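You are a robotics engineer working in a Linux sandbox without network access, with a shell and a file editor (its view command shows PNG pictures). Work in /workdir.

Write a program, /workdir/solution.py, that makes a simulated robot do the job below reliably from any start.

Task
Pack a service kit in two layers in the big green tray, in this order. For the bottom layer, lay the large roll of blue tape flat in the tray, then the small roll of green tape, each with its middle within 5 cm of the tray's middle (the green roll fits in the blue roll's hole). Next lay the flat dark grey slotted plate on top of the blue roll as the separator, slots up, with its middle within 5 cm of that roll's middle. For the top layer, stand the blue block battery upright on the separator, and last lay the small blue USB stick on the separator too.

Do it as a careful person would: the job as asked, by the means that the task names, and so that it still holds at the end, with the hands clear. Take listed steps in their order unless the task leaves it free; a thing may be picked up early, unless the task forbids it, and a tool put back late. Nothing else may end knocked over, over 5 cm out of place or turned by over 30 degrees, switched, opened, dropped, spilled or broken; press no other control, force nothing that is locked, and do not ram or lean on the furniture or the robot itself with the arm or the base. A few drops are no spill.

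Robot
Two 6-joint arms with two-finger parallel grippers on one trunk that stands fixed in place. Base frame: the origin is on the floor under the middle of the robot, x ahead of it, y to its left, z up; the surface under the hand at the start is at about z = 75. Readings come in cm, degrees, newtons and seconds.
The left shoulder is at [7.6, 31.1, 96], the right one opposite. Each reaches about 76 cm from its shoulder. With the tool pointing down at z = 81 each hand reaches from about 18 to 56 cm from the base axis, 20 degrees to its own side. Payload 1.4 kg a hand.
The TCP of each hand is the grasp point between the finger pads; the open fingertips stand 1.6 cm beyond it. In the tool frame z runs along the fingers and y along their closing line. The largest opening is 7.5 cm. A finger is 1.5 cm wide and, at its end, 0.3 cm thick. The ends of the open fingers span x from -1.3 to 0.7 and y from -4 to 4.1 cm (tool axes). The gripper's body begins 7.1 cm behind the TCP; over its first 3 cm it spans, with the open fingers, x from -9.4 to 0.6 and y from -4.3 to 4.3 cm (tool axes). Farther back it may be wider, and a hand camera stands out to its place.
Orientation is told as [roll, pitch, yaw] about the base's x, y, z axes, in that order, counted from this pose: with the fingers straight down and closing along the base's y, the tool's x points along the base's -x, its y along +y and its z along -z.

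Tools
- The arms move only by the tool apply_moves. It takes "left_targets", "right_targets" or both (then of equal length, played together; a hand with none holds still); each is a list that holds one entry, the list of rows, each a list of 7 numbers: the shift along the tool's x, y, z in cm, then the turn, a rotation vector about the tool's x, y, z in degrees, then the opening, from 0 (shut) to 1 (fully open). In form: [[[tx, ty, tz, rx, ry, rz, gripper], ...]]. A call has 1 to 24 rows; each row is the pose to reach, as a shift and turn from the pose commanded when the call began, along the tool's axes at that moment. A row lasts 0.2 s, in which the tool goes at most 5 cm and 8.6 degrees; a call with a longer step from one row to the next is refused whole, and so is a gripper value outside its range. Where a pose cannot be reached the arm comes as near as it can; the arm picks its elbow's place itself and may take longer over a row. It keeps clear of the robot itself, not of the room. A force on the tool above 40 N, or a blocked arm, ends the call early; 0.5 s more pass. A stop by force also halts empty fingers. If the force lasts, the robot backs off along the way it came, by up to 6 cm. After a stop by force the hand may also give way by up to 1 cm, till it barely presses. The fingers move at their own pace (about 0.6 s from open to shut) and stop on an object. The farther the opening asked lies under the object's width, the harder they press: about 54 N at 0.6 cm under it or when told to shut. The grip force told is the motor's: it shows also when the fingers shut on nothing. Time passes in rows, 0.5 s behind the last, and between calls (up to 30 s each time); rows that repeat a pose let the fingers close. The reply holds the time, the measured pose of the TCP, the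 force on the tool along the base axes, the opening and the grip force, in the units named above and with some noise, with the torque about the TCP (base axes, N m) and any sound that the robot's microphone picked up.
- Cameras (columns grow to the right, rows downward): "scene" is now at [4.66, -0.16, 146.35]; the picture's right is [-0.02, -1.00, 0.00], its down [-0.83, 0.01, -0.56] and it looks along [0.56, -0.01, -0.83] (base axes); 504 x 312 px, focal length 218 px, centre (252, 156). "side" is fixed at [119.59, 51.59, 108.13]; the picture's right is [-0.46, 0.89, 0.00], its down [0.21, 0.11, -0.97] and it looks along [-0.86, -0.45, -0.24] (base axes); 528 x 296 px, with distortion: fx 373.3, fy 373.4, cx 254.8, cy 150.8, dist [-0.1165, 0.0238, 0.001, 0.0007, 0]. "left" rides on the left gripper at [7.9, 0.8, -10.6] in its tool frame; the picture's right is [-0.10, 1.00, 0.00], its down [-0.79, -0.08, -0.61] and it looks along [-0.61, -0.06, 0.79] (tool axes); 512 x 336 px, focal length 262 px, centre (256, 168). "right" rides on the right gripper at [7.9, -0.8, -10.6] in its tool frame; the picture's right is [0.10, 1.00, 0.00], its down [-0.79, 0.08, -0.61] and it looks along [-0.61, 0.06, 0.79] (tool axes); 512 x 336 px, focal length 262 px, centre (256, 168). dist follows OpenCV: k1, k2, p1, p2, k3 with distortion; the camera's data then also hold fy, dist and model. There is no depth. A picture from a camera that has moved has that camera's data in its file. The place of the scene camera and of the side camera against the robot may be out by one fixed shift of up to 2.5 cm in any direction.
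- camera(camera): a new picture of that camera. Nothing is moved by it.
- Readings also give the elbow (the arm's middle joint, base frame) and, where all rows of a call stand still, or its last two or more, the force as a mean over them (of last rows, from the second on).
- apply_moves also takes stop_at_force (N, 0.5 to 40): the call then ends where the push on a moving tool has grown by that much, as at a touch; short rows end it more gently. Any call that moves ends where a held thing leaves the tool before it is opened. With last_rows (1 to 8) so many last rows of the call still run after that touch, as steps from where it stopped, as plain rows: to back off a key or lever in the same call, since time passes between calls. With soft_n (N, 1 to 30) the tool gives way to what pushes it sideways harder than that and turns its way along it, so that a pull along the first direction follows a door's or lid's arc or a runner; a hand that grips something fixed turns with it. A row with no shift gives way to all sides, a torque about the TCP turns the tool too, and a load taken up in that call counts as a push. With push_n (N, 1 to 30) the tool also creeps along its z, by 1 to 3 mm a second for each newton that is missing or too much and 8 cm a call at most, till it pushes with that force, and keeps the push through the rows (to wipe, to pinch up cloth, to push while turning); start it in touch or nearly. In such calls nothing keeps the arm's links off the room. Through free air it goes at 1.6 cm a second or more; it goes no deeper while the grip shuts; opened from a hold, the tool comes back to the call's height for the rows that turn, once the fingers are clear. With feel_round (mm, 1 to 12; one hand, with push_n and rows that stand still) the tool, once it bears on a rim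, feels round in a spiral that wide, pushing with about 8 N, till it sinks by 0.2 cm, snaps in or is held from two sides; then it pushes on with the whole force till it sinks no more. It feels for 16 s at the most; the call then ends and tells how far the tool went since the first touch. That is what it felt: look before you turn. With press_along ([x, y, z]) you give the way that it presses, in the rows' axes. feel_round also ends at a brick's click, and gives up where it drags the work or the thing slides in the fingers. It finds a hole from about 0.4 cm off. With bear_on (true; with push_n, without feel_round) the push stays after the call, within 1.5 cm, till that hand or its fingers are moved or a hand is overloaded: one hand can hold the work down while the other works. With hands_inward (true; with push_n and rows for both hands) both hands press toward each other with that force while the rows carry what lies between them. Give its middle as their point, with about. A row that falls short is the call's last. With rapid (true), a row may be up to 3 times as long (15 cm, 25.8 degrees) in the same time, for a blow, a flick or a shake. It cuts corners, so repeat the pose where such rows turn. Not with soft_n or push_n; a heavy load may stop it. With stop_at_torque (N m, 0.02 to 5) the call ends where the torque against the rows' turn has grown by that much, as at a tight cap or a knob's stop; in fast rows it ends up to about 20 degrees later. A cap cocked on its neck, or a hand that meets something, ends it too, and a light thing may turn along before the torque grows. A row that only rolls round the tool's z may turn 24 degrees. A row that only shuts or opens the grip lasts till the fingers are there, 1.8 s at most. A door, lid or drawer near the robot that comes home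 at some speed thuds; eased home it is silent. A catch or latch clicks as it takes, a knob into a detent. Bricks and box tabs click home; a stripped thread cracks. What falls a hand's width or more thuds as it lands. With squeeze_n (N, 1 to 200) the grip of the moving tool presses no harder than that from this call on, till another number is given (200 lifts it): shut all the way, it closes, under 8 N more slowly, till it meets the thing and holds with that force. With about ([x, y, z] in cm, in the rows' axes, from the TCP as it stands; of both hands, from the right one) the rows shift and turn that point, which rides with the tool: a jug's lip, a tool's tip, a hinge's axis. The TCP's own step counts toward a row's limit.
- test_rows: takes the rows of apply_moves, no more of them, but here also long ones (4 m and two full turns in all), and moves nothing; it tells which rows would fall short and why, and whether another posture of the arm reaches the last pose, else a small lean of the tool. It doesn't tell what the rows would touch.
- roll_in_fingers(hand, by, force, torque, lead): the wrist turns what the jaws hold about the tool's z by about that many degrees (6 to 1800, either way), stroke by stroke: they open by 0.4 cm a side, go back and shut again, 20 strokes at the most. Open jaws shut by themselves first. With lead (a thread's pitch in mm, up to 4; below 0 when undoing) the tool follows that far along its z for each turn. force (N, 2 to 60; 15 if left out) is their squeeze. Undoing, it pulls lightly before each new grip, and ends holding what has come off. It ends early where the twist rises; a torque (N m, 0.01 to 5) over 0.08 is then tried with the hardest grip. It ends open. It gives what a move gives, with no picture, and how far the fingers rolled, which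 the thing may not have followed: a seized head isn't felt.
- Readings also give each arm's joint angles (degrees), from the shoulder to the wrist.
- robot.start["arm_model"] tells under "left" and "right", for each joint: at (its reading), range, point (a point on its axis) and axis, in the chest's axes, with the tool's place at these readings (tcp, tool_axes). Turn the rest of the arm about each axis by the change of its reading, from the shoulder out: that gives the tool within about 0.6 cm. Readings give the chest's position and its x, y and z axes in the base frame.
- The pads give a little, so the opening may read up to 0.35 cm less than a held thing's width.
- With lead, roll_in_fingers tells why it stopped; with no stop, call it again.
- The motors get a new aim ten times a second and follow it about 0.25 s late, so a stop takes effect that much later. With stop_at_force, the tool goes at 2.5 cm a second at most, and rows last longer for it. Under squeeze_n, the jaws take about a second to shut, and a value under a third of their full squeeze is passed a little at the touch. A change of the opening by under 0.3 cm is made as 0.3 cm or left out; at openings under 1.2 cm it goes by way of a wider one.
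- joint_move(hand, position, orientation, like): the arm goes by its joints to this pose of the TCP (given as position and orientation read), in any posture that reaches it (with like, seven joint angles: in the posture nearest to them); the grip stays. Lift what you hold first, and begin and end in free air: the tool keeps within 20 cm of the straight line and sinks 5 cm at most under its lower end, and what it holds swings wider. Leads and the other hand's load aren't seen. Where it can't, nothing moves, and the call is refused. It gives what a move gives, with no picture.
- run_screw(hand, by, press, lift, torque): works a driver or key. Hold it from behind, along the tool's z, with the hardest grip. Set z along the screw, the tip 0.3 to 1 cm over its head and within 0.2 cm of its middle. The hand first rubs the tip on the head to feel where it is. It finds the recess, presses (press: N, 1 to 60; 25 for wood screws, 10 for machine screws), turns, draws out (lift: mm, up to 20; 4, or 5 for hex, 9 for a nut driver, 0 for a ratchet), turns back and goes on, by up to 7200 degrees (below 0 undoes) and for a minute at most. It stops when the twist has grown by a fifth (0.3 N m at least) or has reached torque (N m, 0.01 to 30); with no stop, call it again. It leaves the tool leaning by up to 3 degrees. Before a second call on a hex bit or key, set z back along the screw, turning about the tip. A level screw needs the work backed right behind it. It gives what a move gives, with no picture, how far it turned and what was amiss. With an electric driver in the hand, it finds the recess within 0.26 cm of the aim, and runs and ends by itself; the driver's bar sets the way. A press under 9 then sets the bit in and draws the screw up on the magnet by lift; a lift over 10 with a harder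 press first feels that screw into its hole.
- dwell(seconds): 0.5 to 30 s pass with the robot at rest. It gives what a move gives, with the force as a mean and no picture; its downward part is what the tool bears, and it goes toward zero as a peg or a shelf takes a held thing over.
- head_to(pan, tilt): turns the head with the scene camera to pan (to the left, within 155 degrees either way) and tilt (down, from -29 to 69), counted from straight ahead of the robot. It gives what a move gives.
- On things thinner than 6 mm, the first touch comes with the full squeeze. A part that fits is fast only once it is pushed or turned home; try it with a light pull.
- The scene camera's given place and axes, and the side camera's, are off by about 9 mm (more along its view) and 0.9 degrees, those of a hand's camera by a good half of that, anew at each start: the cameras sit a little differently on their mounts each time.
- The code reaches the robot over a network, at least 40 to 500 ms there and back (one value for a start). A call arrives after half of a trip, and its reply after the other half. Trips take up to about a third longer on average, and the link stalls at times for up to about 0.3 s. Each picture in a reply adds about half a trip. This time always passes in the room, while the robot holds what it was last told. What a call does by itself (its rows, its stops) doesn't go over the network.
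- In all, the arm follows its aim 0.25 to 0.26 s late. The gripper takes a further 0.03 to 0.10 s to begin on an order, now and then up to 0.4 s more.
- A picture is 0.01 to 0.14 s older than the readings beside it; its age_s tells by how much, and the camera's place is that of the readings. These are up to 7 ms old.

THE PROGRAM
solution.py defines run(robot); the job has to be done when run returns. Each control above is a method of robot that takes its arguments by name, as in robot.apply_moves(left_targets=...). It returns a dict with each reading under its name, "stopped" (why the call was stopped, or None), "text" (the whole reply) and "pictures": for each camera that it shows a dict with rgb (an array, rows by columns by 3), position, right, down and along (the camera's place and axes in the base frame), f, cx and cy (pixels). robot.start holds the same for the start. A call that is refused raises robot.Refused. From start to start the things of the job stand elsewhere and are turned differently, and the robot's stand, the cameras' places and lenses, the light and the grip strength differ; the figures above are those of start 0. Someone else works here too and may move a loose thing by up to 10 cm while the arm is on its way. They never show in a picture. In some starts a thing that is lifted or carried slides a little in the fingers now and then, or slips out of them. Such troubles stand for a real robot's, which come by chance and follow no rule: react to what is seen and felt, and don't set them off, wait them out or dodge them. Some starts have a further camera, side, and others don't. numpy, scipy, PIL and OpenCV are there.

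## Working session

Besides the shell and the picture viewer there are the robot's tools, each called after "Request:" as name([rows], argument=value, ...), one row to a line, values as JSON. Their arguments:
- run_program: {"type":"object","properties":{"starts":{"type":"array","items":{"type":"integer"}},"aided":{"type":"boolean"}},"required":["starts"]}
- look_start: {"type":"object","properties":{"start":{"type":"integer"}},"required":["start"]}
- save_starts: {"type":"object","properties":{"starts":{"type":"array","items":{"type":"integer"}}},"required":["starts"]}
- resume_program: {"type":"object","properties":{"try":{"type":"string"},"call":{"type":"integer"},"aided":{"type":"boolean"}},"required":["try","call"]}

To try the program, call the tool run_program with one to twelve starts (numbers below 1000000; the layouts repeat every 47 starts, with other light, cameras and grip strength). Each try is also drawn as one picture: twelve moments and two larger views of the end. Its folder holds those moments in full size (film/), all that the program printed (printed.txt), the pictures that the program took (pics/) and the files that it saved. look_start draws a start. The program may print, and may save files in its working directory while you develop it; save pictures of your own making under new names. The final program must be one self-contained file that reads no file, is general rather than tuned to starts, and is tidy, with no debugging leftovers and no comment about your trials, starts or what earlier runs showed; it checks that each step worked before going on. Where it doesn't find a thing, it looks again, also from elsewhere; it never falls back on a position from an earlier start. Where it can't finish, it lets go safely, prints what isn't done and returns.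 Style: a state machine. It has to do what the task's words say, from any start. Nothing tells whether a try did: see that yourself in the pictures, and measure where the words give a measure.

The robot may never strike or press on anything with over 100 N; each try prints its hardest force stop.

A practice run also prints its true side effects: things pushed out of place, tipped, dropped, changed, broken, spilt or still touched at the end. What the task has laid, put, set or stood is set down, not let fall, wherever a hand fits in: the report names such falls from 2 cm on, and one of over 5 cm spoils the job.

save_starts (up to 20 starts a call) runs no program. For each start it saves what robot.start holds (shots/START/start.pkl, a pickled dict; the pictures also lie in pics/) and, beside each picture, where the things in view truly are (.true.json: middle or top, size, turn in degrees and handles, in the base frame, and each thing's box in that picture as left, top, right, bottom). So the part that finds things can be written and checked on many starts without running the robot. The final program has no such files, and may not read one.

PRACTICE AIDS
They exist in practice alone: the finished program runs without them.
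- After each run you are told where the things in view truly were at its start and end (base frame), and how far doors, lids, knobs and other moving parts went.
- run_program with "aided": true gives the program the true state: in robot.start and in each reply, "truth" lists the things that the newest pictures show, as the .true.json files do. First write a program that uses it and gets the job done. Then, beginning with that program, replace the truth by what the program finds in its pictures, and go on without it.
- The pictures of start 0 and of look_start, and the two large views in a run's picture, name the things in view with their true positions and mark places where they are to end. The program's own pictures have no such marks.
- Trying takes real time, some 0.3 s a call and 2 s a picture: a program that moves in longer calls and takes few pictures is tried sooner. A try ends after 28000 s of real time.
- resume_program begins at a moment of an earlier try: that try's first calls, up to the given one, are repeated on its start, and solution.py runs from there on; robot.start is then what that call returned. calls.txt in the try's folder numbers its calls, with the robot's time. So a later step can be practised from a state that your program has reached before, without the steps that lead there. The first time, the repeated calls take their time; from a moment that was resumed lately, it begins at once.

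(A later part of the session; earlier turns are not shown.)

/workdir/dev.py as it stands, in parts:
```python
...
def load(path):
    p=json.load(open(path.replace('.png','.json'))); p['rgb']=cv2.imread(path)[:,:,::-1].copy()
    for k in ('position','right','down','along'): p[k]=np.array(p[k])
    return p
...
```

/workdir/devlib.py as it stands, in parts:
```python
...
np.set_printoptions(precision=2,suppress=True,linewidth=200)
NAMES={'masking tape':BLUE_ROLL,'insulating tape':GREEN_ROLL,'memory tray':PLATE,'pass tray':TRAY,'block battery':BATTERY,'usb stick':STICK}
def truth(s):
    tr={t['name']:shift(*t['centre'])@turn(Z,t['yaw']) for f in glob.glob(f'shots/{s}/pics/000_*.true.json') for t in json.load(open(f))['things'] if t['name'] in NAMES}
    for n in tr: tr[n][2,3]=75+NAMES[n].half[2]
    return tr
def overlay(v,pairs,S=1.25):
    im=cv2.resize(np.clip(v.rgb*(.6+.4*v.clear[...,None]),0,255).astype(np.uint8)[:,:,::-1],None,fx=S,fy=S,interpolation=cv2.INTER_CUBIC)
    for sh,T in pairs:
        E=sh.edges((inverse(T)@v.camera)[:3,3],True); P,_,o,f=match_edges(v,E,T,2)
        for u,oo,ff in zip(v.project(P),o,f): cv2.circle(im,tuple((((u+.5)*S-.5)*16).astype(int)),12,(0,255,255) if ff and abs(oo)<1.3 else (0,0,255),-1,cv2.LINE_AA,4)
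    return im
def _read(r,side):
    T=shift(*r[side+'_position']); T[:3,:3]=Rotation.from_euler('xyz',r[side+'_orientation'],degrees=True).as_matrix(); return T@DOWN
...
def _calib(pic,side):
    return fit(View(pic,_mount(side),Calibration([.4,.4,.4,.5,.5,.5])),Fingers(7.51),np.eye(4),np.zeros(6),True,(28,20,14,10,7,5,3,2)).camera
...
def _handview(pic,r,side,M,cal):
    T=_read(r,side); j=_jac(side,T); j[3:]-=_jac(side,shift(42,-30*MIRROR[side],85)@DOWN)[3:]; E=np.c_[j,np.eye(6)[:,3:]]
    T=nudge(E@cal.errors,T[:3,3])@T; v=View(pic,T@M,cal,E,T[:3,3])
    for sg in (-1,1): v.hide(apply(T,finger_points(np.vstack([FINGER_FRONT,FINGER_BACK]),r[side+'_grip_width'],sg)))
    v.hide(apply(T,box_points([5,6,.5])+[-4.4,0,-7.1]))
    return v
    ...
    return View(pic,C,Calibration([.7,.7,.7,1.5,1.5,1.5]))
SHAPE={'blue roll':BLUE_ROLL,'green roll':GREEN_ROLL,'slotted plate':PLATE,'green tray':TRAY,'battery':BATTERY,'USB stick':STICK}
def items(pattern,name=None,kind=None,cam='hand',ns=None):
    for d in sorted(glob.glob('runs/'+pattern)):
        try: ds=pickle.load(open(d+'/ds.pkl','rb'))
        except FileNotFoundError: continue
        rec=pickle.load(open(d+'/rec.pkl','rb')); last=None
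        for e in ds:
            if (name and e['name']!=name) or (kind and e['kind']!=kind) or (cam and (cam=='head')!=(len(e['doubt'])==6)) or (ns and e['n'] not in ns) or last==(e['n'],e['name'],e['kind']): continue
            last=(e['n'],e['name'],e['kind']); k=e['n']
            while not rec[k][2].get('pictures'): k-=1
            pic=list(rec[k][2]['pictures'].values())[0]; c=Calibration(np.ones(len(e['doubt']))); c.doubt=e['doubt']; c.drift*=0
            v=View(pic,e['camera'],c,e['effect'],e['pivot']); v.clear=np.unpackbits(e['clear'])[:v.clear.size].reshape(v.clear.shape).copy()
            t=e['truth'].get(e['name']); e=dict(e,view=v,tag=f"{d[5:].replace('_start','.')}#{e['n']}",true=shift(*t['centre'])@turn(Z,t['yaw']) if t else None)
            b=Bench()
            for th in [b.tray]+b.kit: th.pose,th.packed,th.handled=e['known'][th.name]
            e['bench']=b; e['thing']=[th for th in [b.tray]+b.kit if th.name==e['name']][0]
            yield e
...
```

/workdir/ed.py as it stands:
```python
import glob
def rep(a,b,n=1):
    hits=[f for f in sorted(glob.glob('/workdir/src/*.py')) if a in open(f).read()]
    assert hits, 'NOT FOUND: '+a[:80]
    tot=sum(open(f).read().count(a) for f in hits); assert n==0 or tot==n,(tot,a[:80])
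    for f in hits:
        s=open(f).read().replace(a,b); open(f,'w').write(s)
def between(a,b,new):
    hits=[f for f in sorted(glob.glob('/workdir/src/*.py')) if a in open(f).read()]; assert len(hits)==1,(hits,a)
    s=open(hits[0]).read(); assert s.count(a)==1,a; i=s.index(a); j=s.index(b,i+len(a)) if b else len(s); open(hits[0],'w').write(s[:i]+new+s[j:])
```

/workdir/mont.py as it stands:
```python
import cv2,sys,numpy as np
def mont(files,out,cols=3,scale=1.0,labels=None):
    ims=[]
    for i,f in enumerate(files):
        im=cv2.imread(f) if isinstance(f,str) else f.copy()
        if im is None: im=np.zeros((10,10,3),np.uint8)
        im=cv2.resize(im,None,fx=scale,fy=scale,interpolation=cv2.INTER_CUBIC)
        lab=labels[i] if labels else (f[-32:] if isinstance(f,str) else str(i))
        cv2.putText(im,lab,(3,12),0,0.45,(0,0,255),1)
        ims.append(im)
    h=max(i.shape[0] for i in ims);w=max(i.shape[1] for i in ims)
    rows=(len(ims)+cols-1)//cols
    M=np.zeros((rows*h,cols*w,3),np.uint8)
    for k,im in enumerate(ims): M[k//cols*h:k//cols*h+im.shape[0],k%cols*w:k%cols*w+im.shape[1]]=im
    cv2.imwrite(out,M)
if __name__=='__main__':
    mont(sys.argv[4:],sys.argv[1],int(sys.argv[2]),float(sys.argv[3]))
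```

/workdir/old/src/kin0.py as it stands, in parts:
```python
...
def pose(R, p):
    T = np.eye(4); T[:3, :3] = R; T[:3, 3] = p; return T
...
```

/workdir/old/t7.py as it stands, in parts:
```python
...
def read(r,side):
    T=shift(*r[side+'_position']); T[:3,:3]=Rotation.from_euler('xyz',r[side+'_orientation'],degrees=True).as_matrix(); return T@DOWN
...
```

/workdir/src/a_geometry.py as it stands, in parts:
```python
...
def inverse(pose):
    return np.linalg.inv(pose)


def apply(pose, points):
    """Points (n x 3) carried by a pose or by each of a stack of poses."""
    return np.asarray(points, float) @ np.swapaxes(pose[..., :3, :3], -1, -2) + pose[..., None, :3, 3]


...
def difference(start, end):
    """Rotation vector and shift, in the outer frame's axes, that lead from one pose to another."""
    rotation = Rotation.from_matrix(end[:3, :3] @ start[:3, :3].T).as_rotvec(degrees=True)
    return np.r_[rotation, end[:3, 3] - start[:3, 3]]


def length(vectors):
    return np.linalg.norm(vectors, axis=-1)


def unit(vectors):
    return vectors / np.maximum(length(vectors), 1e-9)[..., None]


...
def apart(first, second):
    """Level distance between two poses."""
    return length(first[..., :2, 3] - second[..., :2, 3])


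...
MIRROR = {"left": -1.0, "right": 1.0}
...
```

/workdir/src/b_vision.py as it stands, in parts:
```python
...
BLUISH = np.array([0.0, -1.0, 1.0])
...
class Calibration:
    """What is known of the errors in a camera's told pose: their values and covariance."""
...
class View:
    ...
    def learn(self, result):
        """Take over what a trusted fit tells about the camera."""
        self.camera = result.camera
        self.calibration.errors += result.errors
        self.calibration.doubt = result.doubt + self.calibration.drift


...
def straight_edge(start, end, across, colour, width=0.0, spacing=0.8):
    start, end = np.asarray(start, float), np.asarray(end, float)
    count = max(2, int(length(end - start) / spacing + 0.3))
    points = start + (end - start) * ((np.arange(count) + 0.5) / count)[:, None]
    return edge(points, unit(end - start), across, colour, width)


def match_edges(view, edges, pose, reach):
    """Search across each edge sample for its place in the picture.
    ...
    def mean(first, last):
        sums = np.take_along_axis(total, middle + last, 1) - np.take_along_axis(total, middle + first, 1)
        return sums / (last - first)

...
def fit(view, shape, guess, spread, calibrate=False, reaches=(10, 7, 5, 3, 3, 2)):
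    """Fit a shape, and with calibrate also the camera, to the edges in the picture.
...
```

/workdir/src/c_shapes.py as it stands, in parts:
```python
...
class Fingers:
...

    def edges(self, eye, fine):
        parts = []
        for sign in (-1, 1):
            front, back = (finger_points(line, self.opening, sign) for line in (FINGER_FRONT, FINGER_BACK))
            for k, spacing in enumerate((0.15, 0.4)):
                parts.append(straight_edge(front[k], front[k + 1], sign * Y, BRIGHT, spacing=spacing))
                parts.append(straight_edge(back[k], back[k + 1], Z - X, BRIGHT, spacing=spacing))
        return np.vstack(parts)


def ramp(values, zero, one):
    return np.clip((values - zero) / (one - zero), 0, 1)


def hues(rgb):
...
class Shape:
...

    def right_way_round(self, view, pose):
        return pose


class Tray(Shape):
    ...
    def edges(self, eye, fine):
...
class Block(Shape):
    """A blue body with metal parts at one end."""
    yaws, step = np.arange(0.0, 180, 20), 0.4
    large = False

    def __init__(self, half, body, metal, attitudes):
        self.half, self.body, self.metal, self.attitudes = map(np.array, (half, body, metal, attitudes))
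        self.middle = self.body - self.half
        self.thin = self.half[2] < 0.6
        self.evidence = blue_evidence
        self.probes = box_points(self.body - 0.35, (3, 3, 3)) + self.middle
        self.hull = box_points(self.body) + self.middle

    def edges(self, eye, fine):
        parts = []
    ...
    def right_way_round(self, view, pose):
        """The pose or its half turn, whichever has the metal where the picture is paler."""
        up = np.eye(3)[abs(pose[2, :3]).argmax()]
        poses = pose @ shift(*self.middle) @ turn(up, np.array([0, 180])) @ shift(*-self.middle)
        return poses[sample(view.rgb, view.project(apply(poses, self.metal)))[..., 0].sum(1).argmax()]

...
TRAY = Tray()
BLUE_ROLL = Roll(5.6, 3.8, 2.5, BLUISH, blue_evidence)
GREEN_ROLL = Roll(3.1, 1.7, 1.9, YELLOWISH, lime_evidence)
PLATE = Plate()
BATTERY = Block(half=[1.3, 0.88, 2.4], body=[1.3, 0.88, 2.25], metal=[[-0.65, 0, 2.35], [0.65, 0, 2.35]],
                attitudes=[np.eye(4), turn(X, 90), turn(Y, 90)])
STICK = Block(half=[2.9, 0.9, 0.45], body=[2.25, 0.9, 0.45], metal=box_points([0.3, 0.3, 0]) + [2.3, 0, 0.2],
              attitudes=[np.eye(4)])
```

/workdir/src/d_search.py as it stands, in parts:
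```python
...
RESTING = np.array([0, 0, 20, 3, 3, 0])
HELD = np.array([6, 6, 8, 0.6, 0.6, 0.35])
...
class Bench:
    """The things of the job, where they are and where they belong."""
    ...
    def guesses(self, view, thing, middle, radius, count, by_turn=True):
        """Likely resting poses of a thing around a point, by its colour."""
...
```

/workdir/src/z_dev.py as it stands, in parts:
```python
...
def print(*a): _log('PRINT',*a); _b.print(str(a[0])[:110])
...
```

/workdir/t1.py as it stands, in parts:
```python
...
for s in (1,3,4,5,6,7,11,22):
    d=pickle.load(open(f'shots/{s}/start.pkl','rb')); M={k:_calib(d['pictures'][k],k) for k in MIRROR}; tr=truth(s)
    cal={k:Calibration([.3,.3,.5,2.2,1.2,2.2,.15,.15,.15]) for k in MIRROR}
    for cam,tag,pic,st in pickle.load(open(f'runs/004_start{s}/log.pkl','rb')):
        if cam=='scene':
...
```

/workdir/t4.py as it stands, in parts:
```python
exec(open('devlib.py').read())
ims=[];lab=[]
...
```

View /workdir/v/a.png

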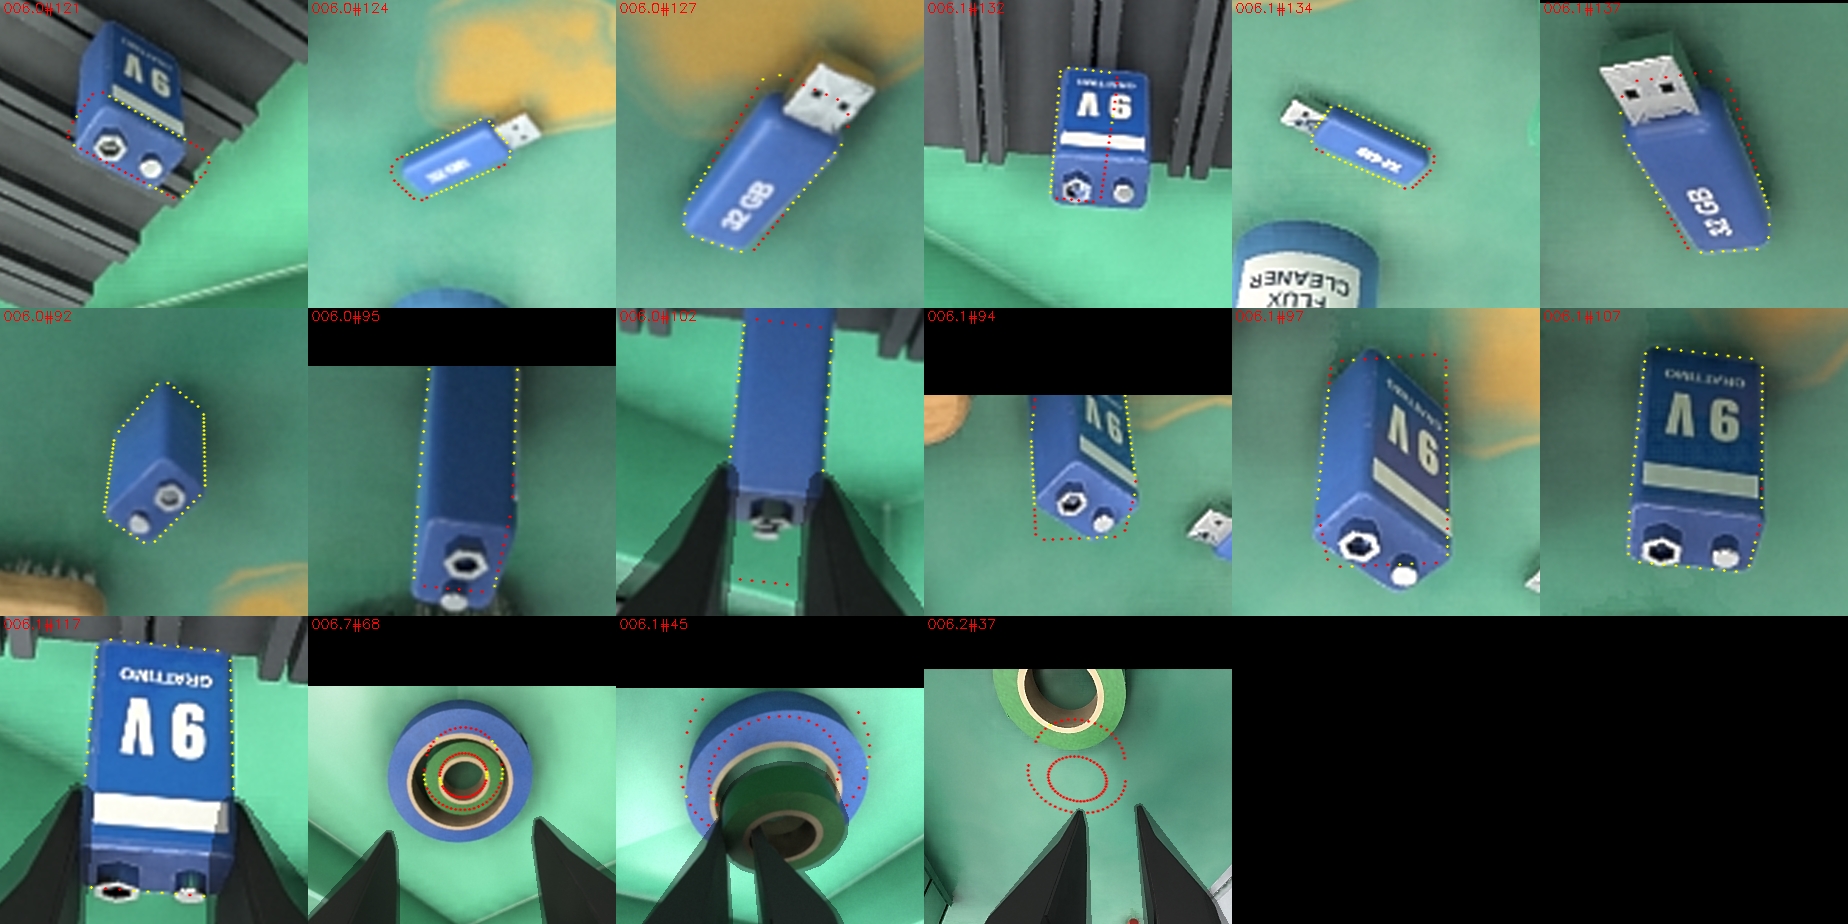

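```bash
cd /workdir && grep "hand.*roll\|cal" runs/006_start1/log.txt | sed 's/  */ /g' | cut -c1-170; cat > t5.py <<'EOF'
exec(open('devlib.py').read())
from scipy.optimize import minimize
V={'battery':[],'usb':[]}
for s in (1,3,4,5,6,7,11,22):
    d=pickle.load(open(f'shots/{s}/start.pkl','rb')); M=_calib(d['pictures']['right'],'right'); tr=truth(s); cal=Calibration([.3,.3,.5,2.2,1.2,2.2,.15,.15,.15])
    for cam,tag,pic,st in pickle.load(open(f'runs/004_start{s}/log.pkl','rb')):
        if tag not in('plate','battery','usb'): continue
        n={'plate':'memory tray','battery':'block battery','usb':'usb stick'}[tag]; v=_handview(pic,st,cam,M,cal); b=Bench(); t={'plate':b.plate,'battery':b.battery,'usb':b.stick}[tag]
        G=b.guesses(v,t,tr[n][:3,3],5,6); F=[fit(v,t.shape,g,RESTING,tag=='plate') for g in G]; f=max(F,key=lambda f:f.support)
        if tag=='plate': v.learn(f)
        elif f.support>.7: V[tag].append((v,t.shape.right_way_round(v,f.pose)))
for name,tag in(('USB stick','usb'),('battery','battery')):
    for e in items('006_*',name,'rest'):
        f=max([fit(e['view'],SHAPE[name],g,RESTING) for g in e['bench'].guesses(e['view'],e['thing'],e['true'][:3,3],2,6)+[e['true']]],key=lambda f:f.support)
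        if f.seen>.9 and f.support>.4 and apart(f.pose,e['true'])<1: V[tag].append((e['view'],SHAPE[name].right_way_round(e['view'],f.pose)))
for tag,sh in(('usb',STICK),('battery',BATTERY)):
    print(tag,len(V[tag]))
    for it in range(4):
        H=np.eye(3); g=np.zeros(3); S=[]
        for v,T in V[tag]:
            f=fit(v,sh,T,RESTING,False,(7,5,5)); S.append(f.support); eye=(inverse(f.pose)@v.camera)[:3,3]; P,Sl,o,fo=match_edges(v,sh.edges(eye,1),f.pose,5)
            L=(apply(inverse(f.pose),P)-sh.middle)/sh.body; A=np.c_[(Sl@f.pose[:3,:3])*(L+Z),Sl[:,:2],np.cross(P-f.pose[:3,3],Sl)[:,2]]; w=fo/(1+(o/2)**2)/(length(Sl)/12)**2
            N=(A.T*w)@A; bb=(A.T*w)@o; K=N[:3,3:]@inverse(N[3:,3:]); H+=N[:3,:3]-K@N[3:,:3]; g+=bb[:3]-K@bb[3:]
        dd=np.linalg.solve(H,g); sh.body=sh.body+dd; sh.middle[2]+=dd[2]; print(sh.body-.04,np.mean(S),np.sqrt(np.diag(inverse(H))))
EOF
python3 t5.py
```

```text
[6] measure hand blue roll True 1.00/1.0 0.09/0.3 0.07/0.5 [54.44 26.99 76.25] yaw -0 tilt 0 ERR [ 0.04 -0.21 0.05] yaw -92 truetilt 0
[10] measure hand blue roll True 1.00/0.8 [54.59 27.24 76.25] yaw 0 tilt 0 ERR [0.19 0.04 0.05] yaw -92 truetilt 0
[31] measure hand blue roll True 1.00/1.0 0.07/0.5 0.04/0.5 [47.88 -2.4 76.65] yaw 0 tilt 0 ERR [ 0.28 -0.5 0.05] yaw -72 truetilt 0
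[35] measure hand green roll True 0.97/1.0 [40.09 28.84 75.95] yaw 0 tilt 0 ERR [-0.21 -0.16 0.05] yaw -29 truetilt 0
[38] measure hand green roll True 0.99/1.0 [40.14 28.8 75.95] yaw -0 tilt 0 ERR [-0.16 -0.2 0.05] yaw -29 truetilt 0
[45] measure hand blue roll False 0.59/0.6 
[59] measure hand green roll True 0.73/1.0 0.21/1.0 [47.94 -1.79 76.35] yaw 0 tilt 0 ERR [ 0.24 -0.09 0.05] yaw 32 truetilt 0
[149] cal [-0. 0.49 -0.01 -4.76 0.47 0.06 -0. 0. -0.13]
[149] cal [ 0. 0.32 0.53 1.84 0.87 -2.76 0. 0. -0.02]
usb 13
[2.15 0.82 0.36] 0.776923076923077 [0.01 0.01 0.01]
[2.14 0.82 0.35] 0.9230769230769229 [0.01 0.01 0.01]
[2.13 0.82 0.35] 0.9331103678929765 [0.01 0.01 0.01]
[2.13 0.82 0.35] 0.9331103678929765 [0.01 0.01 0.01]
battery 23
[1.26 0.8  2.26] 0.9483695652173914 [0.   0.01 0.01]
[1.26 0.79 2.27] 0.9453015427769986 [0.   0.01 0.01]
[1.26 0.79 2.28] 0.9410939691444602 [0.   0.01 0.01]
[1.26 0.79 2.28] 0.9410939691444602 [0.   0.01 0.01]
```

```bash
cd /workdir && python3 - <<'EOF'
from ed import *
between('''    def edges(self, eye, fine):
        parts = []
        for k, first, second''','''    def right_way_round(self, view, pose):
        """The''','''    def edges(self, eye, fine):
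        parts = []
        for k, first, second in product(range(3), (-1, 1), (-1, 1)):
            along, one, other = np.roll(np.eye(3), k, 0) * [[1], [first], [second]]
            inner = self.body - self.rounding
            middle = self.middle + (one + other) * inner
            if (one @ (eye - middle) > 0) != (other @ (eye - middle) > 0):
                out = unit(np.cross(along, eye - middle))
                out *= np.sign(out @ (one + other))
                middle = middle + self.rounding * out
                parts.append(straight_edge(middle - along * inner, middle + along * inner, -out, BLUISH, spacing=0.25))
        return np.vstack(parts)

''')
rep('''    large = False

    def __init__(self, half, body''','''    large = False
    rounding = 0.2

    def __init__(self, half, body''')
EOF
python3 - <<'EOF'
s=open('/workdir/t5.py').read()
s=s.replace("H=np.eye(3); g=np.zeros(3)","H=np.eye(4); g=np.zeros(4)").replace("L=(apply(inverse(f.pose),P)-sh.middle)/sh.body; A=np.c_[(Sl@f.pose[:3,:3])*(L+Z),","L=np.sign(apply(inverse(f.pose),P)-sh.middle); SL=Sl@f.pose[:3,:3]; A=np.c_[SL*(L+Z),abs(SL).sum(1)-length(SL),").replace("N[:3,3:]@inverse(N[3:,3:]); H+=N[:3,:3]-K@N[3:,:3]; g+=bb[:3]-K@bb[3:]","N[:4,4:]@inverse(N[4:,4:]); H+=N[:4,:4]-K@N[4:,:4]; g+=bb[:4]-K@bb[4:]").replace("sh.body=sh.body+dd;","sh.body=sh.body+dd[:3]; sh.rounding+=dd[3];").replace("print(sh.body-.04,","print(sh.body,sh.rounding,")
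open('/workdir/t5.py','w').write(s)
EOF
python3 t5.py; cat > t6.py <<'EOF'
exec(open('devlib.py').read())
for e in items('006_start[012]',kind='rest'):
    sh=SHAPE[e['name']]
    if not sh.large: continue
    v=e['view']; sd=np.sqrt(np.diag(v.effect@v.calibration.doubt@v.effect.T)); T=e['true'].copy(); T[2,3]=round((T[2,3]+.01-sh.half[2])*10+.4)/10+sh.half[2] if sh is not PLATE else T[2,3]
    v.calibration=Calibration([3,3,.01,.01,.01,.6]); v.effect=np.eye(6)
    f=fit(v,sh,T,RESTING,True,(25,20,14,10,7,5,3,3,2)); print(e['tag'],e['name'][:5],f'{f.support:.2f} {f.seen:.1f}','innov',f.errors[[0,1,5]],'meas sd',np.sqrt(np.diag(f.doubt))[[0,1,5]],'prior sd',sd[[0,1,5]],'xy',(f.pose-T)[:2,3])
EOF
python3 t6.py
```

```text
usb 12
[2.24 0.91 0.53] 0.5044279903629145 0.8496376811594203 [0.02 0.02 0.04 0.09]
[2.24 0.92 0.56] 0.559843902882382 0.9714912280701754 [0.02 0.02 0.04 0.1 ]
[2.24 0.92 0.56] 0.5655930467323266 0.9699074074074073 [0.02 0.02 0.04 0.1 ]
[2.24 0.92 0.56] 0.565779328814681 0.9699074074074073 [0.02 0.02 0.04 0.1 ]
battery 23
[1.31 0.86 2.34] 0.24495654582017287 0.9405797101449275 [0.01 0.01 0.01 0.03]
[1.3  0.84 2.35] 0.22376935368568412 0.9485507246376812 [0.01 0.01 0.01 0.03]
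[1.3  0.84 2.35] 0.2184704336158773 0.9492753623188406 [0.01 0.01 0.01 0.03]
[1.3  0.84 2.35] 0.21788489315101042 0.9500000000000001 [0.01 0.01 0.01 0.03]
006.0#6 blue  1.00 1.0 innov [ 0.1  -1.07 -0.12] meas sd [0.65 0.57 0.14] prior sd [1.4  2.18 0.23] xy [ 0.05 -0.17]
006.0#10 blue  1.00 0.8 innov [ 0.18 -0.33 -0.05] meas sd [0.36 0.36 0.05] prior sd [0.65 0.48 0.09] xy [ 0.02 -0.18]
006.0#29 blue  1.00 1.0 innov [ 0.4  -0.27 -0.12] meas sd [0.65 0.56 0.1 ] prior sd [0.37 0.35 0.07] xy [0.08 0.12]
006.0#33 green 0.94 1.0 innov [-0.14  0.08  0.01] meas sd [1.17 0.95 0.13] prior sd [0.34 0.36 0.07] xy [-0.1  -0.07]
006.0#36 green 0.97 1.0 innov [-0.19  0.05  0.03] meas sd [0.75 0.65 0.06] prior sd [0.35 0.4  0.06] xy [-0.09  0.11]
006.0#43 blue  1.00 0.6 innov [ 0.35 -0.25  0.02] meas sd [0.47 0.55 0.05] prior sd [0.34 0.4  0.04] xy [ 0.02 -0.13]
006.0#60 green 0.90 1.0 innov [ 0.58 -0.11 -0.24] meas sd [1.27 1.05 0.11] prior sd [0.4  0.4  0.04] xy [-0.15 -0.02]
006.0#64 slott 1.00 0.9 innov [0.82 0.55 0.11] meas sd [0.5  0.28 0.1 ] prior sd [1.33 2.23 0.23] xy [0.09 0.02]
006.0#67 slott 0.39 0.8 innov [-1.43  0.06  1.  ] meas sd [0.29 0.28 0.03] prior sd [0.62 0.86 0.1 ] xy [0.33 0.6 ]
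006.0#87 slott 0.98 1.0 innov [-1.01 -0.15 -0.26] meas sd [0.31 0.32 0.1 ] prior sd [0.43 0.24 0.08] xy [-0.27  0.24]
006.0#102 slott 0.98 0.5 innov [ 0.46 -0.04 -0.22] meas sd [0.32 0.47 0.02] prior sd [0.42 0.25 0.08] xy [-0.18  0.27]
006.1#6 blue  1.00 1.0 innov [ 0.33 -4.6   0.22] meas sd [0.66 0.54 0.1 ] prior sd [1.24 2.27 0.22] xy [ 0.08 -0.1 ]
006.1#10 blue  1.00 0.8 innov [ 0.14 -0.63 -0.14] meas sd [0.38 0.35 0.05] prior sd [0.63 0.49 0.08] xy [0.22 0.03]
006.1#31 blue  1.00 1.0 innov [ 0.71  0.03 -0.38] meas sd [0.62 0.59 0.1 ] prior sd [0.37 0.38 0.05] xy [ 0.28 -0.52]
006.1#35 green 0.97 1.0 innov [ 0.34 -0.69  0.05] meas sd [1.14 0.92 0.13] prior sd [0.34 0.37 0.09] xy [-0.1  -0.11]
006.1#38 green 1.00 1.0 innov [ 0.34 -0.3   0.06] meas sd [0.73 0.62 0.06] prior sd [0.34 0.41 0.07] xy [-0.13 -0.17]
006.1#45 blue  1.00 0.6 innov [ 1.33  0.11 -0.69] meas sd [0.57 0.5  0.06] prior sd [0.39 0.39 0.06] xy [ 0.58 -0.86]
006.1#59 green 0.46 1.0 innov [ 4.32 11.77 -1.12] meas sd [1.83 1.74 0.23] prior sd [0.37 0.37 0.05] xy [-2.33  1.15]
006.1#63 slott 1.00 0.9 innov [-0.1   2.21 -0.14] meas sd [0.33 0.37 0.1 ] prior sd [1.42 2.16 0.23] xy [ 0.21 -0.28]
006.1#66 slott 0.99 0.7 innov [-0.15  0.09  0.02] meas sd [0.12 0.23 0.01] prior sd [0.34 0.41 0.09] xy [-0.01 -0.18]
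006.1#90 slott 0.98 1.0 innov [-1.38 -0.36 -0.15] meas sd [0.32 0.33 0.08] prior sd [0.27 0.24 0.05] xy [0.21 0.26]
006.1#117 slott 0.98 0.5 innov [-0.14 -0.17 -0.07] meas sd [0.33 0.53 0.02] prior sd [0.63 0.41 0.07] xy [0.3  0.12]
006.2#5 blue  1.00 1.0 innov [ 1.9   2.58 -0.58] meas sd [0.62 0.52 0.18] prior sd [1.44 2.27 0.46] xy [0.22 0.04]
006.2#9 blue  1.00 0.9 innov [ 0.34  0.43 -0.17] meas sd [0.21 0.2  0.03] prior sd [0.82 0.47 0.11] xy [0.49 0.34]
006.2#30 blue  0.99 1.0 innov [ 0.13 -0.6   0.01] meas sd [0.64 0.6  0.1 ] prior sd [0.42 0.46 0.07] xy [0.5  0.11]
006.2#34 green 0.99 1.0 innov [-0.16  0.08 -0.01] meas sd [1.11 0.91 0.12] prior sd [0.45 0.33 0.08] xy [-0.09 -0.14]
006.2#37 green 0.98 0.6 innov [ 0.2  -0.75  0.03] meas sd [1.01 1.15 0.12] prior sd [0.4  0.38 0.07] xy [0.01 0.02]
006.2#44 green 0.99 1.0 innov [ 0.04  0.07 -0.07] meas sd [1.11 0.9  0.11] prior sd [0.44 0.38 0.08] xy [-0.1 -0.2]
006.2#47 green 1.00 1.0 innov [-0.02 -0.19  0.05] meas sd [0.73 0.63 0.06] prior sd [0.4  0.41 0.07] xy [-0.06 -0.03]
006.2#55 blue  1.00 0.6 innov [-0.01 -0.31  0.08] meas sd [0.48 0.57 0.06] prior sd [0.35 0.41 0.06] xy [ 0.37 -0.15]
006.2#79 green 0.38 1.0 innov [ 1.57  5.59 -2.76] meas sd [1.31 1.95 0.16] prior sd [0.37 0.4  0.05] xy [-0.34  1.66]
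006.2#83 slott 1.00 0.9 innov [ 0.27 -0.26  0.22] meas sd [0.52 0.28 0.11] prior sd [1.31 2.24 0.24] xy [0.16 0.06]
006.2#86 slott 0.32 0.8 innov [-3.01 -2.48  0.93] meas sd [0.3  0.27 0.04] prior sd [0.57 0.49 0.09] xy [1.38 0.31]
006.2#107 slott 0.98 1.0 innov [-0.96 -0.43 -0.25] meas sd [0.33 0.36 0.08] prior sd [0.35 0.26 0.05] xy [-0.    0.21]
006.2#121 slott 0.98 0.5 innov [-0.31 -0.   -0.28] meas sd [0.5  0.36 0.02] prior sd [0.36 0.32 0.07] xy [0.07 0.43]
```

```bash
cd /workdir && for s in 1 2 7; do grep "heldfit\|touch" runs/006_start$s/log.txt | sed 's/  */ /g; s/\] \[[^]]*\] yaw [-0-9]*/]/' | cut -c1-150 | head -4; done; cat > t7.py <<'EOF'
exec(open('devlib.py').read())
ims=[]
for pat,ns in (('006_start1',[31,45,90]),('006_start2',[107])):
  for e in items(pat,kind='rest',ns=ns):
    sh=SHAPE[e['name']]; v=e['view']; T=e['true'].copy(); T[2,3]=76.65 if sh is BLUE_ROLL else 78.4
    v.calibration=Calibration([3,3,.01,.01,.01,.6]); v.effect=np.eye(6)
    f=fit(v,sh,T,RESTING,True,(25,20,14,10,7,5,3,3,2)); v.camera=f.camera; ims.append(overlay(v,[(sh,f.pose)],2.6)[:480,200:1130])
mont(ims,'v/a.png',2)
EOF
python3 t7.py
```

```text
[19] heldfit 1.00 0.68 d [-0.42 -0.02 -0.01 0.03 0.06 -0.03] tilt 0 ERR [ 0.16 -0.51 0.22] yaw -91 truetilt 0
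[25] touch [-0.33 -0.33 0.31 0.1 -0.13 0.2 ]
[45] heldfit 0.86 0.69 d [ 0.59 -0.64 0.01 -0.1 -0.04 -0.01] tilt 1 ERR [ 0.24 -0.67 0.21] yaw -29 truetilt 2
[53] touch [-0.09 0.12 -0.02 -0.06 0.06 0.21]
[18] heldfit 1.00 0.77 d [ 0.04 0.43 -0.06 0.02 -0.21 -0.11] tilt 1 ERR [ 0.27 -0.07 -0.15] yaw 121 truetilt 1
[24] touch [-0.16 -0.17 -0.19 0.12 -0.07 -0.11]
[55] heldfit 0.83 0.62 d [-1.44 0.78 0.01 -0.01 0.14 0.02] tilt 2 ERR [ 0.33 -0.16 -0.05] yaw -30 truetilt 1
[73] touch [ 0.07 0.09 -0.13 0.12 -0.1 -0.01]
[16] heldfit 0.97 0.72 d [ 0.13 -0.39 -0.01 -0.09 -0.06 -0.05] tilt 0 ERR [ 0.31 -0.72 0.13] yaw 138 truetilt 1
[24] touch [-0.15 -0.2 -0.17 0.11 -0.14 0.41]
[44] heldfit 0.86 0.69 d [ 1.28 -1.05 0.06 -0.13 0.01 0.06] tilt 2 ERR [ 0.34 -0.41 0.03] yaw 36 truetilt 2
[62] touch [-0.19 -0.32 -0.1 0.05 -0.04 0.03]
```

View /workdir/v/a.png

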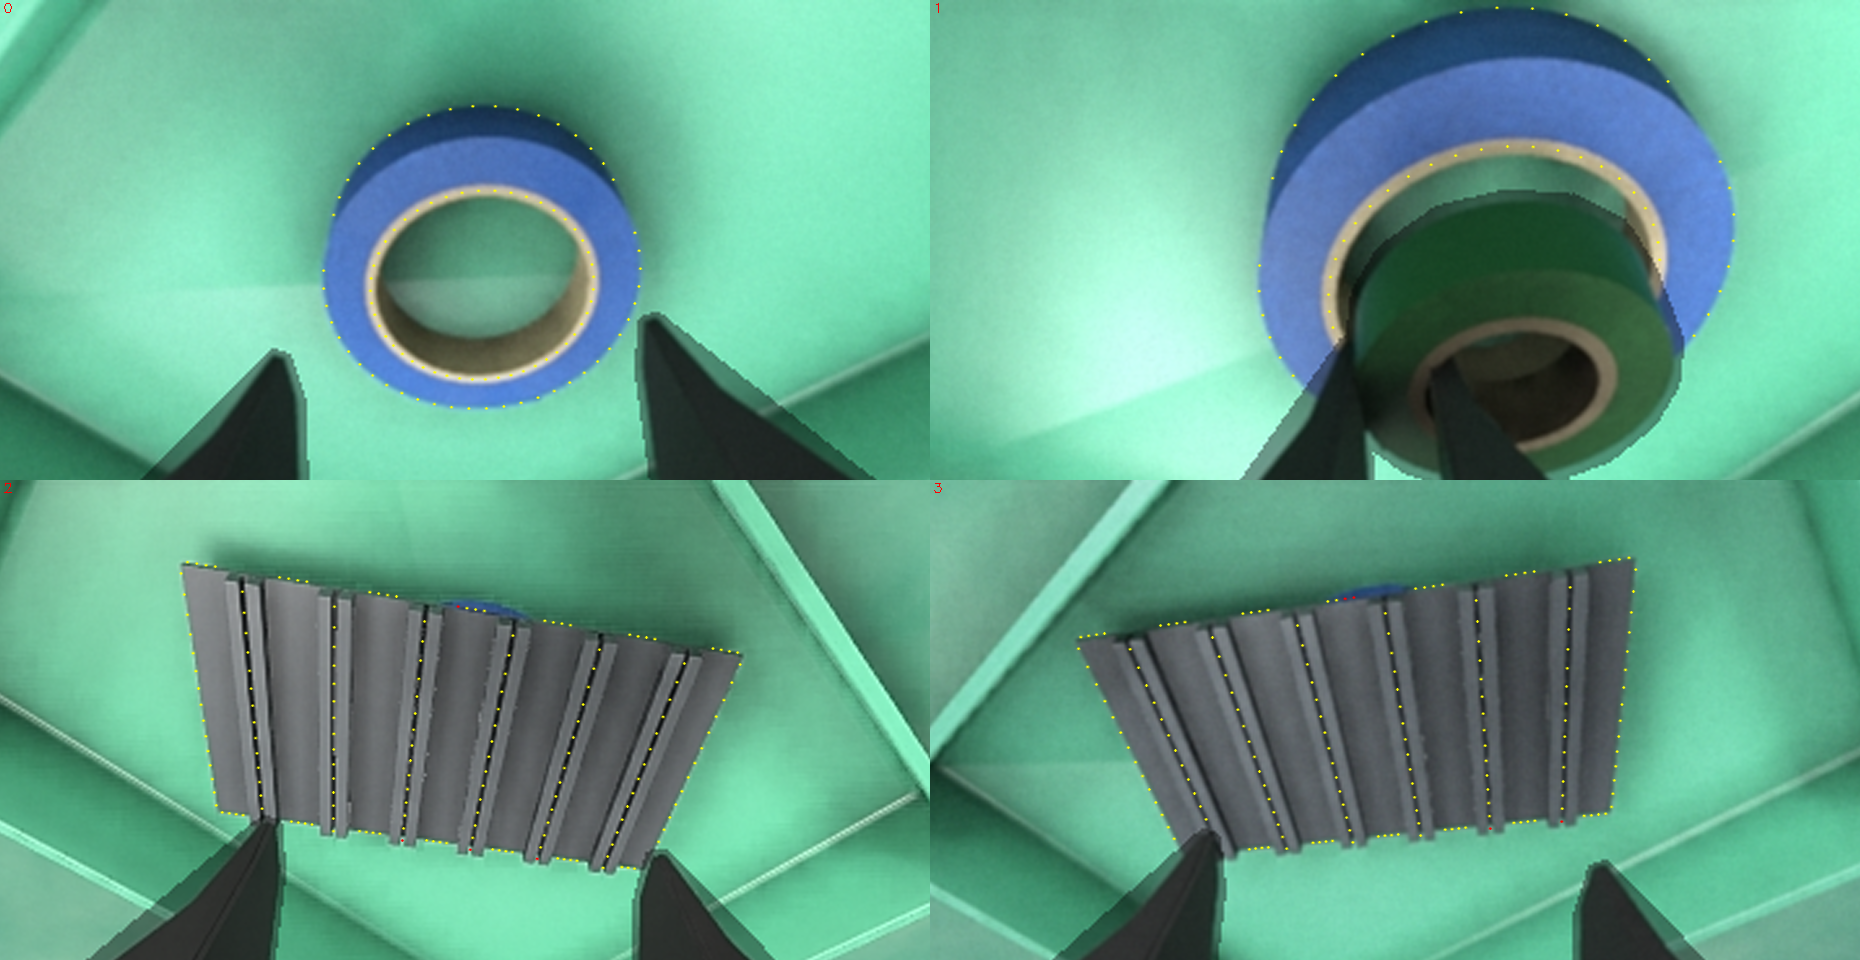

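```bash
cd /workdir && cat > t8.py <<'EOF'
exec(open('devlib.py').read())
def cam(p):
    C=np.eye(4); C[:3]=np.array([p[k] for k in('right','down','along','position')]).T; return C
rec=pickle.load(open('runs/006_start1/rec.pkl','rb')); st=rec[0][2]; M={s:inverse(_read(st,s))@cam(st['pictures'][s]) for s in MIRROR}
print([k for k in st])
for i,(n,k,r) in enumerate(rec[1:],1):
    if n=='camera':
        s=k['camera']
        if s!='scene': print(i,s,difference(_read(st,s),cam(r['pictures'][s])@inverse(M[s])),r['pictures'][s].get('age_s'),st['chest position'],np.array(st['chest axes'])[2]*57.3,np.array(st['chest axes'])[0,1]*57.3)
    else: st=r
EOF
python3 t8.py
```

```text
['stopped', 'text', 'time', 'left_position', 'left_orientation', 'left_wrist_force', 'left_moment', 'left_grip_width', 'left_gripper_force', 'left_joint angles', 'left_elbow', 'right_position', 'right_orientation', 'right_wrist_force', 'right_moment', 'right_grip_width', 'right_gripper_force', 'right_joint angles', 'right_elbow', 'chest position', 'chest axes', 'head pan, tilt', 'truth', 'pictures', 'arm_model']
6 left [-0.01 -0.03 -0.04 -0.    0.    0.  ] 0.117 [-0.01, -0.01, 96.0] [ 0.   0.  57.3] 0.0
10 left [-0.06 -0.04 -0.06 -0.02 -0.03  0.02] 0.128 [-0.01, -0.01, 96.0] [ 0.   0.  57.3] 0.0
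19 left [ 0.03 -0.12  0.02 -0.   -0.04  0.03] 0.121 [-0.01, -0.01, 96.0] [ 0.   0.  57.3] 0.0
31 left [ 0.02 -0.1  -0.09  0.03 -0.04  0.01] 0.099 [-0.01, -0.01, 96.0] [ 0.   0.  57.3] 0.0
35 left [-0.05 -0.04 -0.03 -0.   -0.03 -0.03] 0.104 [-0.01, -0.01, 96.0] [ 0.   0.  57.3] 0.0
38 left [-0.01 -0.01 -0.   -0.03 -0.   -0.  ] 0.106 [-0.01, -0.01, 96.0] [ 0.   0.  57.3] 0.0
45 left [-0.12 -0.27 -0.03  0.1  -0.09  0.08] 0.11 [-0.01, -0.01, 96.0] [ 0.   0.  57.3] 0.0
59 left [ 0.01 -0.04 -0.02 -0.   -0.06  0.01] 0.117 [-0.01, -0.01, 96.0] [ 0.   0.  57.3] 0.0
63 right [ 0.07 -0.03  0.03 -0.02  0.03 -0.02] 0.116 [-0.01, -0.01, 96.0] [ 0.   0.  57.3] 0.0
66 right [ 0.    0.04 -0.08 -0.02  0.01 -0.03] 0.123 [-0.01, -0.01, 96.0] [ 0.   0.  57.3] 0.0
77 right [-0.11  0.06 -0.03 -0.01 -0.08 -0.04] 0.101 [-0.01, -0.01, 96.0] [ 0.   0.  57.3] 0.0
90 right [-0.07  0.08 -0.01  0.   -0.06 -0.06] 0.104 [-0.01, -0.01, 96.0] [ 0.   0.  57.3] 0.0
94 right [ 0.04 -0.02  0.04  0.01  0.02 -0.06] 0.117 [-0.01, -0.01, 96.0] [ 0.   0.  57.3] 0.0
97 right [ 0.07  0.03 -0.02  0.01  0.01 -0.05] 0.099 [-0.01, -0.01, 96.0] [ 0.   0.  57.3] 0.0
104 right [ 0.02  0.03 -0.04  0.01  0.02 -0.02] 0.124 [-0.01, -0.01, 96.0] [ 0.   0.  57.3] 0.0
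107 right [ 0.11 -0.08 -0.01  0.02  0.08 -0.04] 0.116 [-0.01, -0.01, 96.0] [ 0.   0.  57.3] 0.0
117 right [-0.05  0.02 -0.    0.02 -0.03 -0.09] 0.106 [-0.01, -0.01, 96.0] [ 0.   0.  57.3] 0.0
128 right [-0.09  0.05 -0.    0.   -0.06 -0.04] 0.128 [-0.01, -0.01, 96.0] [ 0.   0.  57.3] 0.0
132 right [-0.03  0.08 -0.02  0.03 -0.06 -0.03] 0.108 [-0.01, -0.01, 96.0] [ 0.   0.  57.3] 0.0
134 right [ 0.04  0.1   0.06  0.03 -0.04 -0.08] 0.121 [-0.01, -0.01, 96.0] [ 0.   0.  57.3] 0.0
137 right [-0.14  0.09  0.03  0.08 -0.05 -0.09] 0.114 [-0.01, -0.01, 96.0] [ 0.   0.  57.3] 0.0
143 right [ 0.01  0.06 -0.01 -0.    0.05 -0.06] 0.101 [-0.01, -0.01, 96.0] [ 0.   0.  57.3] 0.0
146 right [-0.08  0.07 -0.    0.08 -0.02 -0.08] 0.113 [-0.01, -0.01, 96.0] [ 0.   0.  57.3] 0.0
```

```bash
cd /workdir && cat > t9.py <<'EOF'
exec(open('devlib.py').read())
for e in items('006_start[0127]','green roll','held'):
    v=e['view']; g=fit(v,GREEN_ROLL,e['guesses'][0],HELD*3,False,(20,14,10,7,5,3,3,2)); tb=np.array(e['truth']['blue roll']['centre']); b=fit(v,BLUE_ROLL,e['bench'].blue.pose,HELD*3,False,(20,14,10,7,5,3,3,2))
    print(e['tag'],'green',g.support,g.pose[:3,3]-e['true'][:3,3],g.pose[:2,2]*57,'blue',b.support,b.pose[:3,3]-tb,b.pose[:2,2]*57,tb,e['true'][:3,3],v.focal)
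    t=fit(v,TRAY,e['bench'].tray.pose,HELD*3)
EOF
python3 t9.py; sed -n 40,50p runs/006_start1/calls.txt | cut -c1-100
```

```text
006.0#43 green 0.7741935483870968 [-0.1  -0.17 -0.05] [-0.23  1.34] blue 0.7976190476190477 [-0.01 -0.17  0.04] [0.41 0.38] [43.7 12.6 76.6] [43.9 13.  81.9] 261.5
006.1#45 green 0.8656716417910447 [ 0.23 -0.67  0.21] [-0.44 -1.1 ] blue 0.7468354430379747 [ 0.59 -0.98  0.75] [-0.05  1.25] [47.6 -1.9 76.6] [47.4 -1.4 81.2] 261.5
006.2#55 green 0.8333333333333334 [ 0.33 -0.16 -0.05] [0.42 1.54] blue 0.8192771084337349 [ 0.33 -0.15 -0.01] [0.21 0.04] [46.2  1.9 76.6] [46.6  2.4 82. ] 261.5
006.7#44 green 0.8636363636363636 [ 0.34 -0.41  0.03] [-1.3  -0.84] blue 0.775 [ 0.34 -0.45  0.11] [0.23 0.33] [45.7  0.7 76.6] [45.7  0.8 82.1] 261.5
40 57.9 s apply_moves
41 59.5 s apply_moves
42 61.9 s apply_moves
43 65.5 s apply_moves
44 67.1 s apply_moves
45 67.2 s camera
46 68.8 s apply_moves
47 69.8 s apply_moves
48 70.7 s apply_moves
49 72.1 s apply_moves
50 73.5 s apply_moves
```

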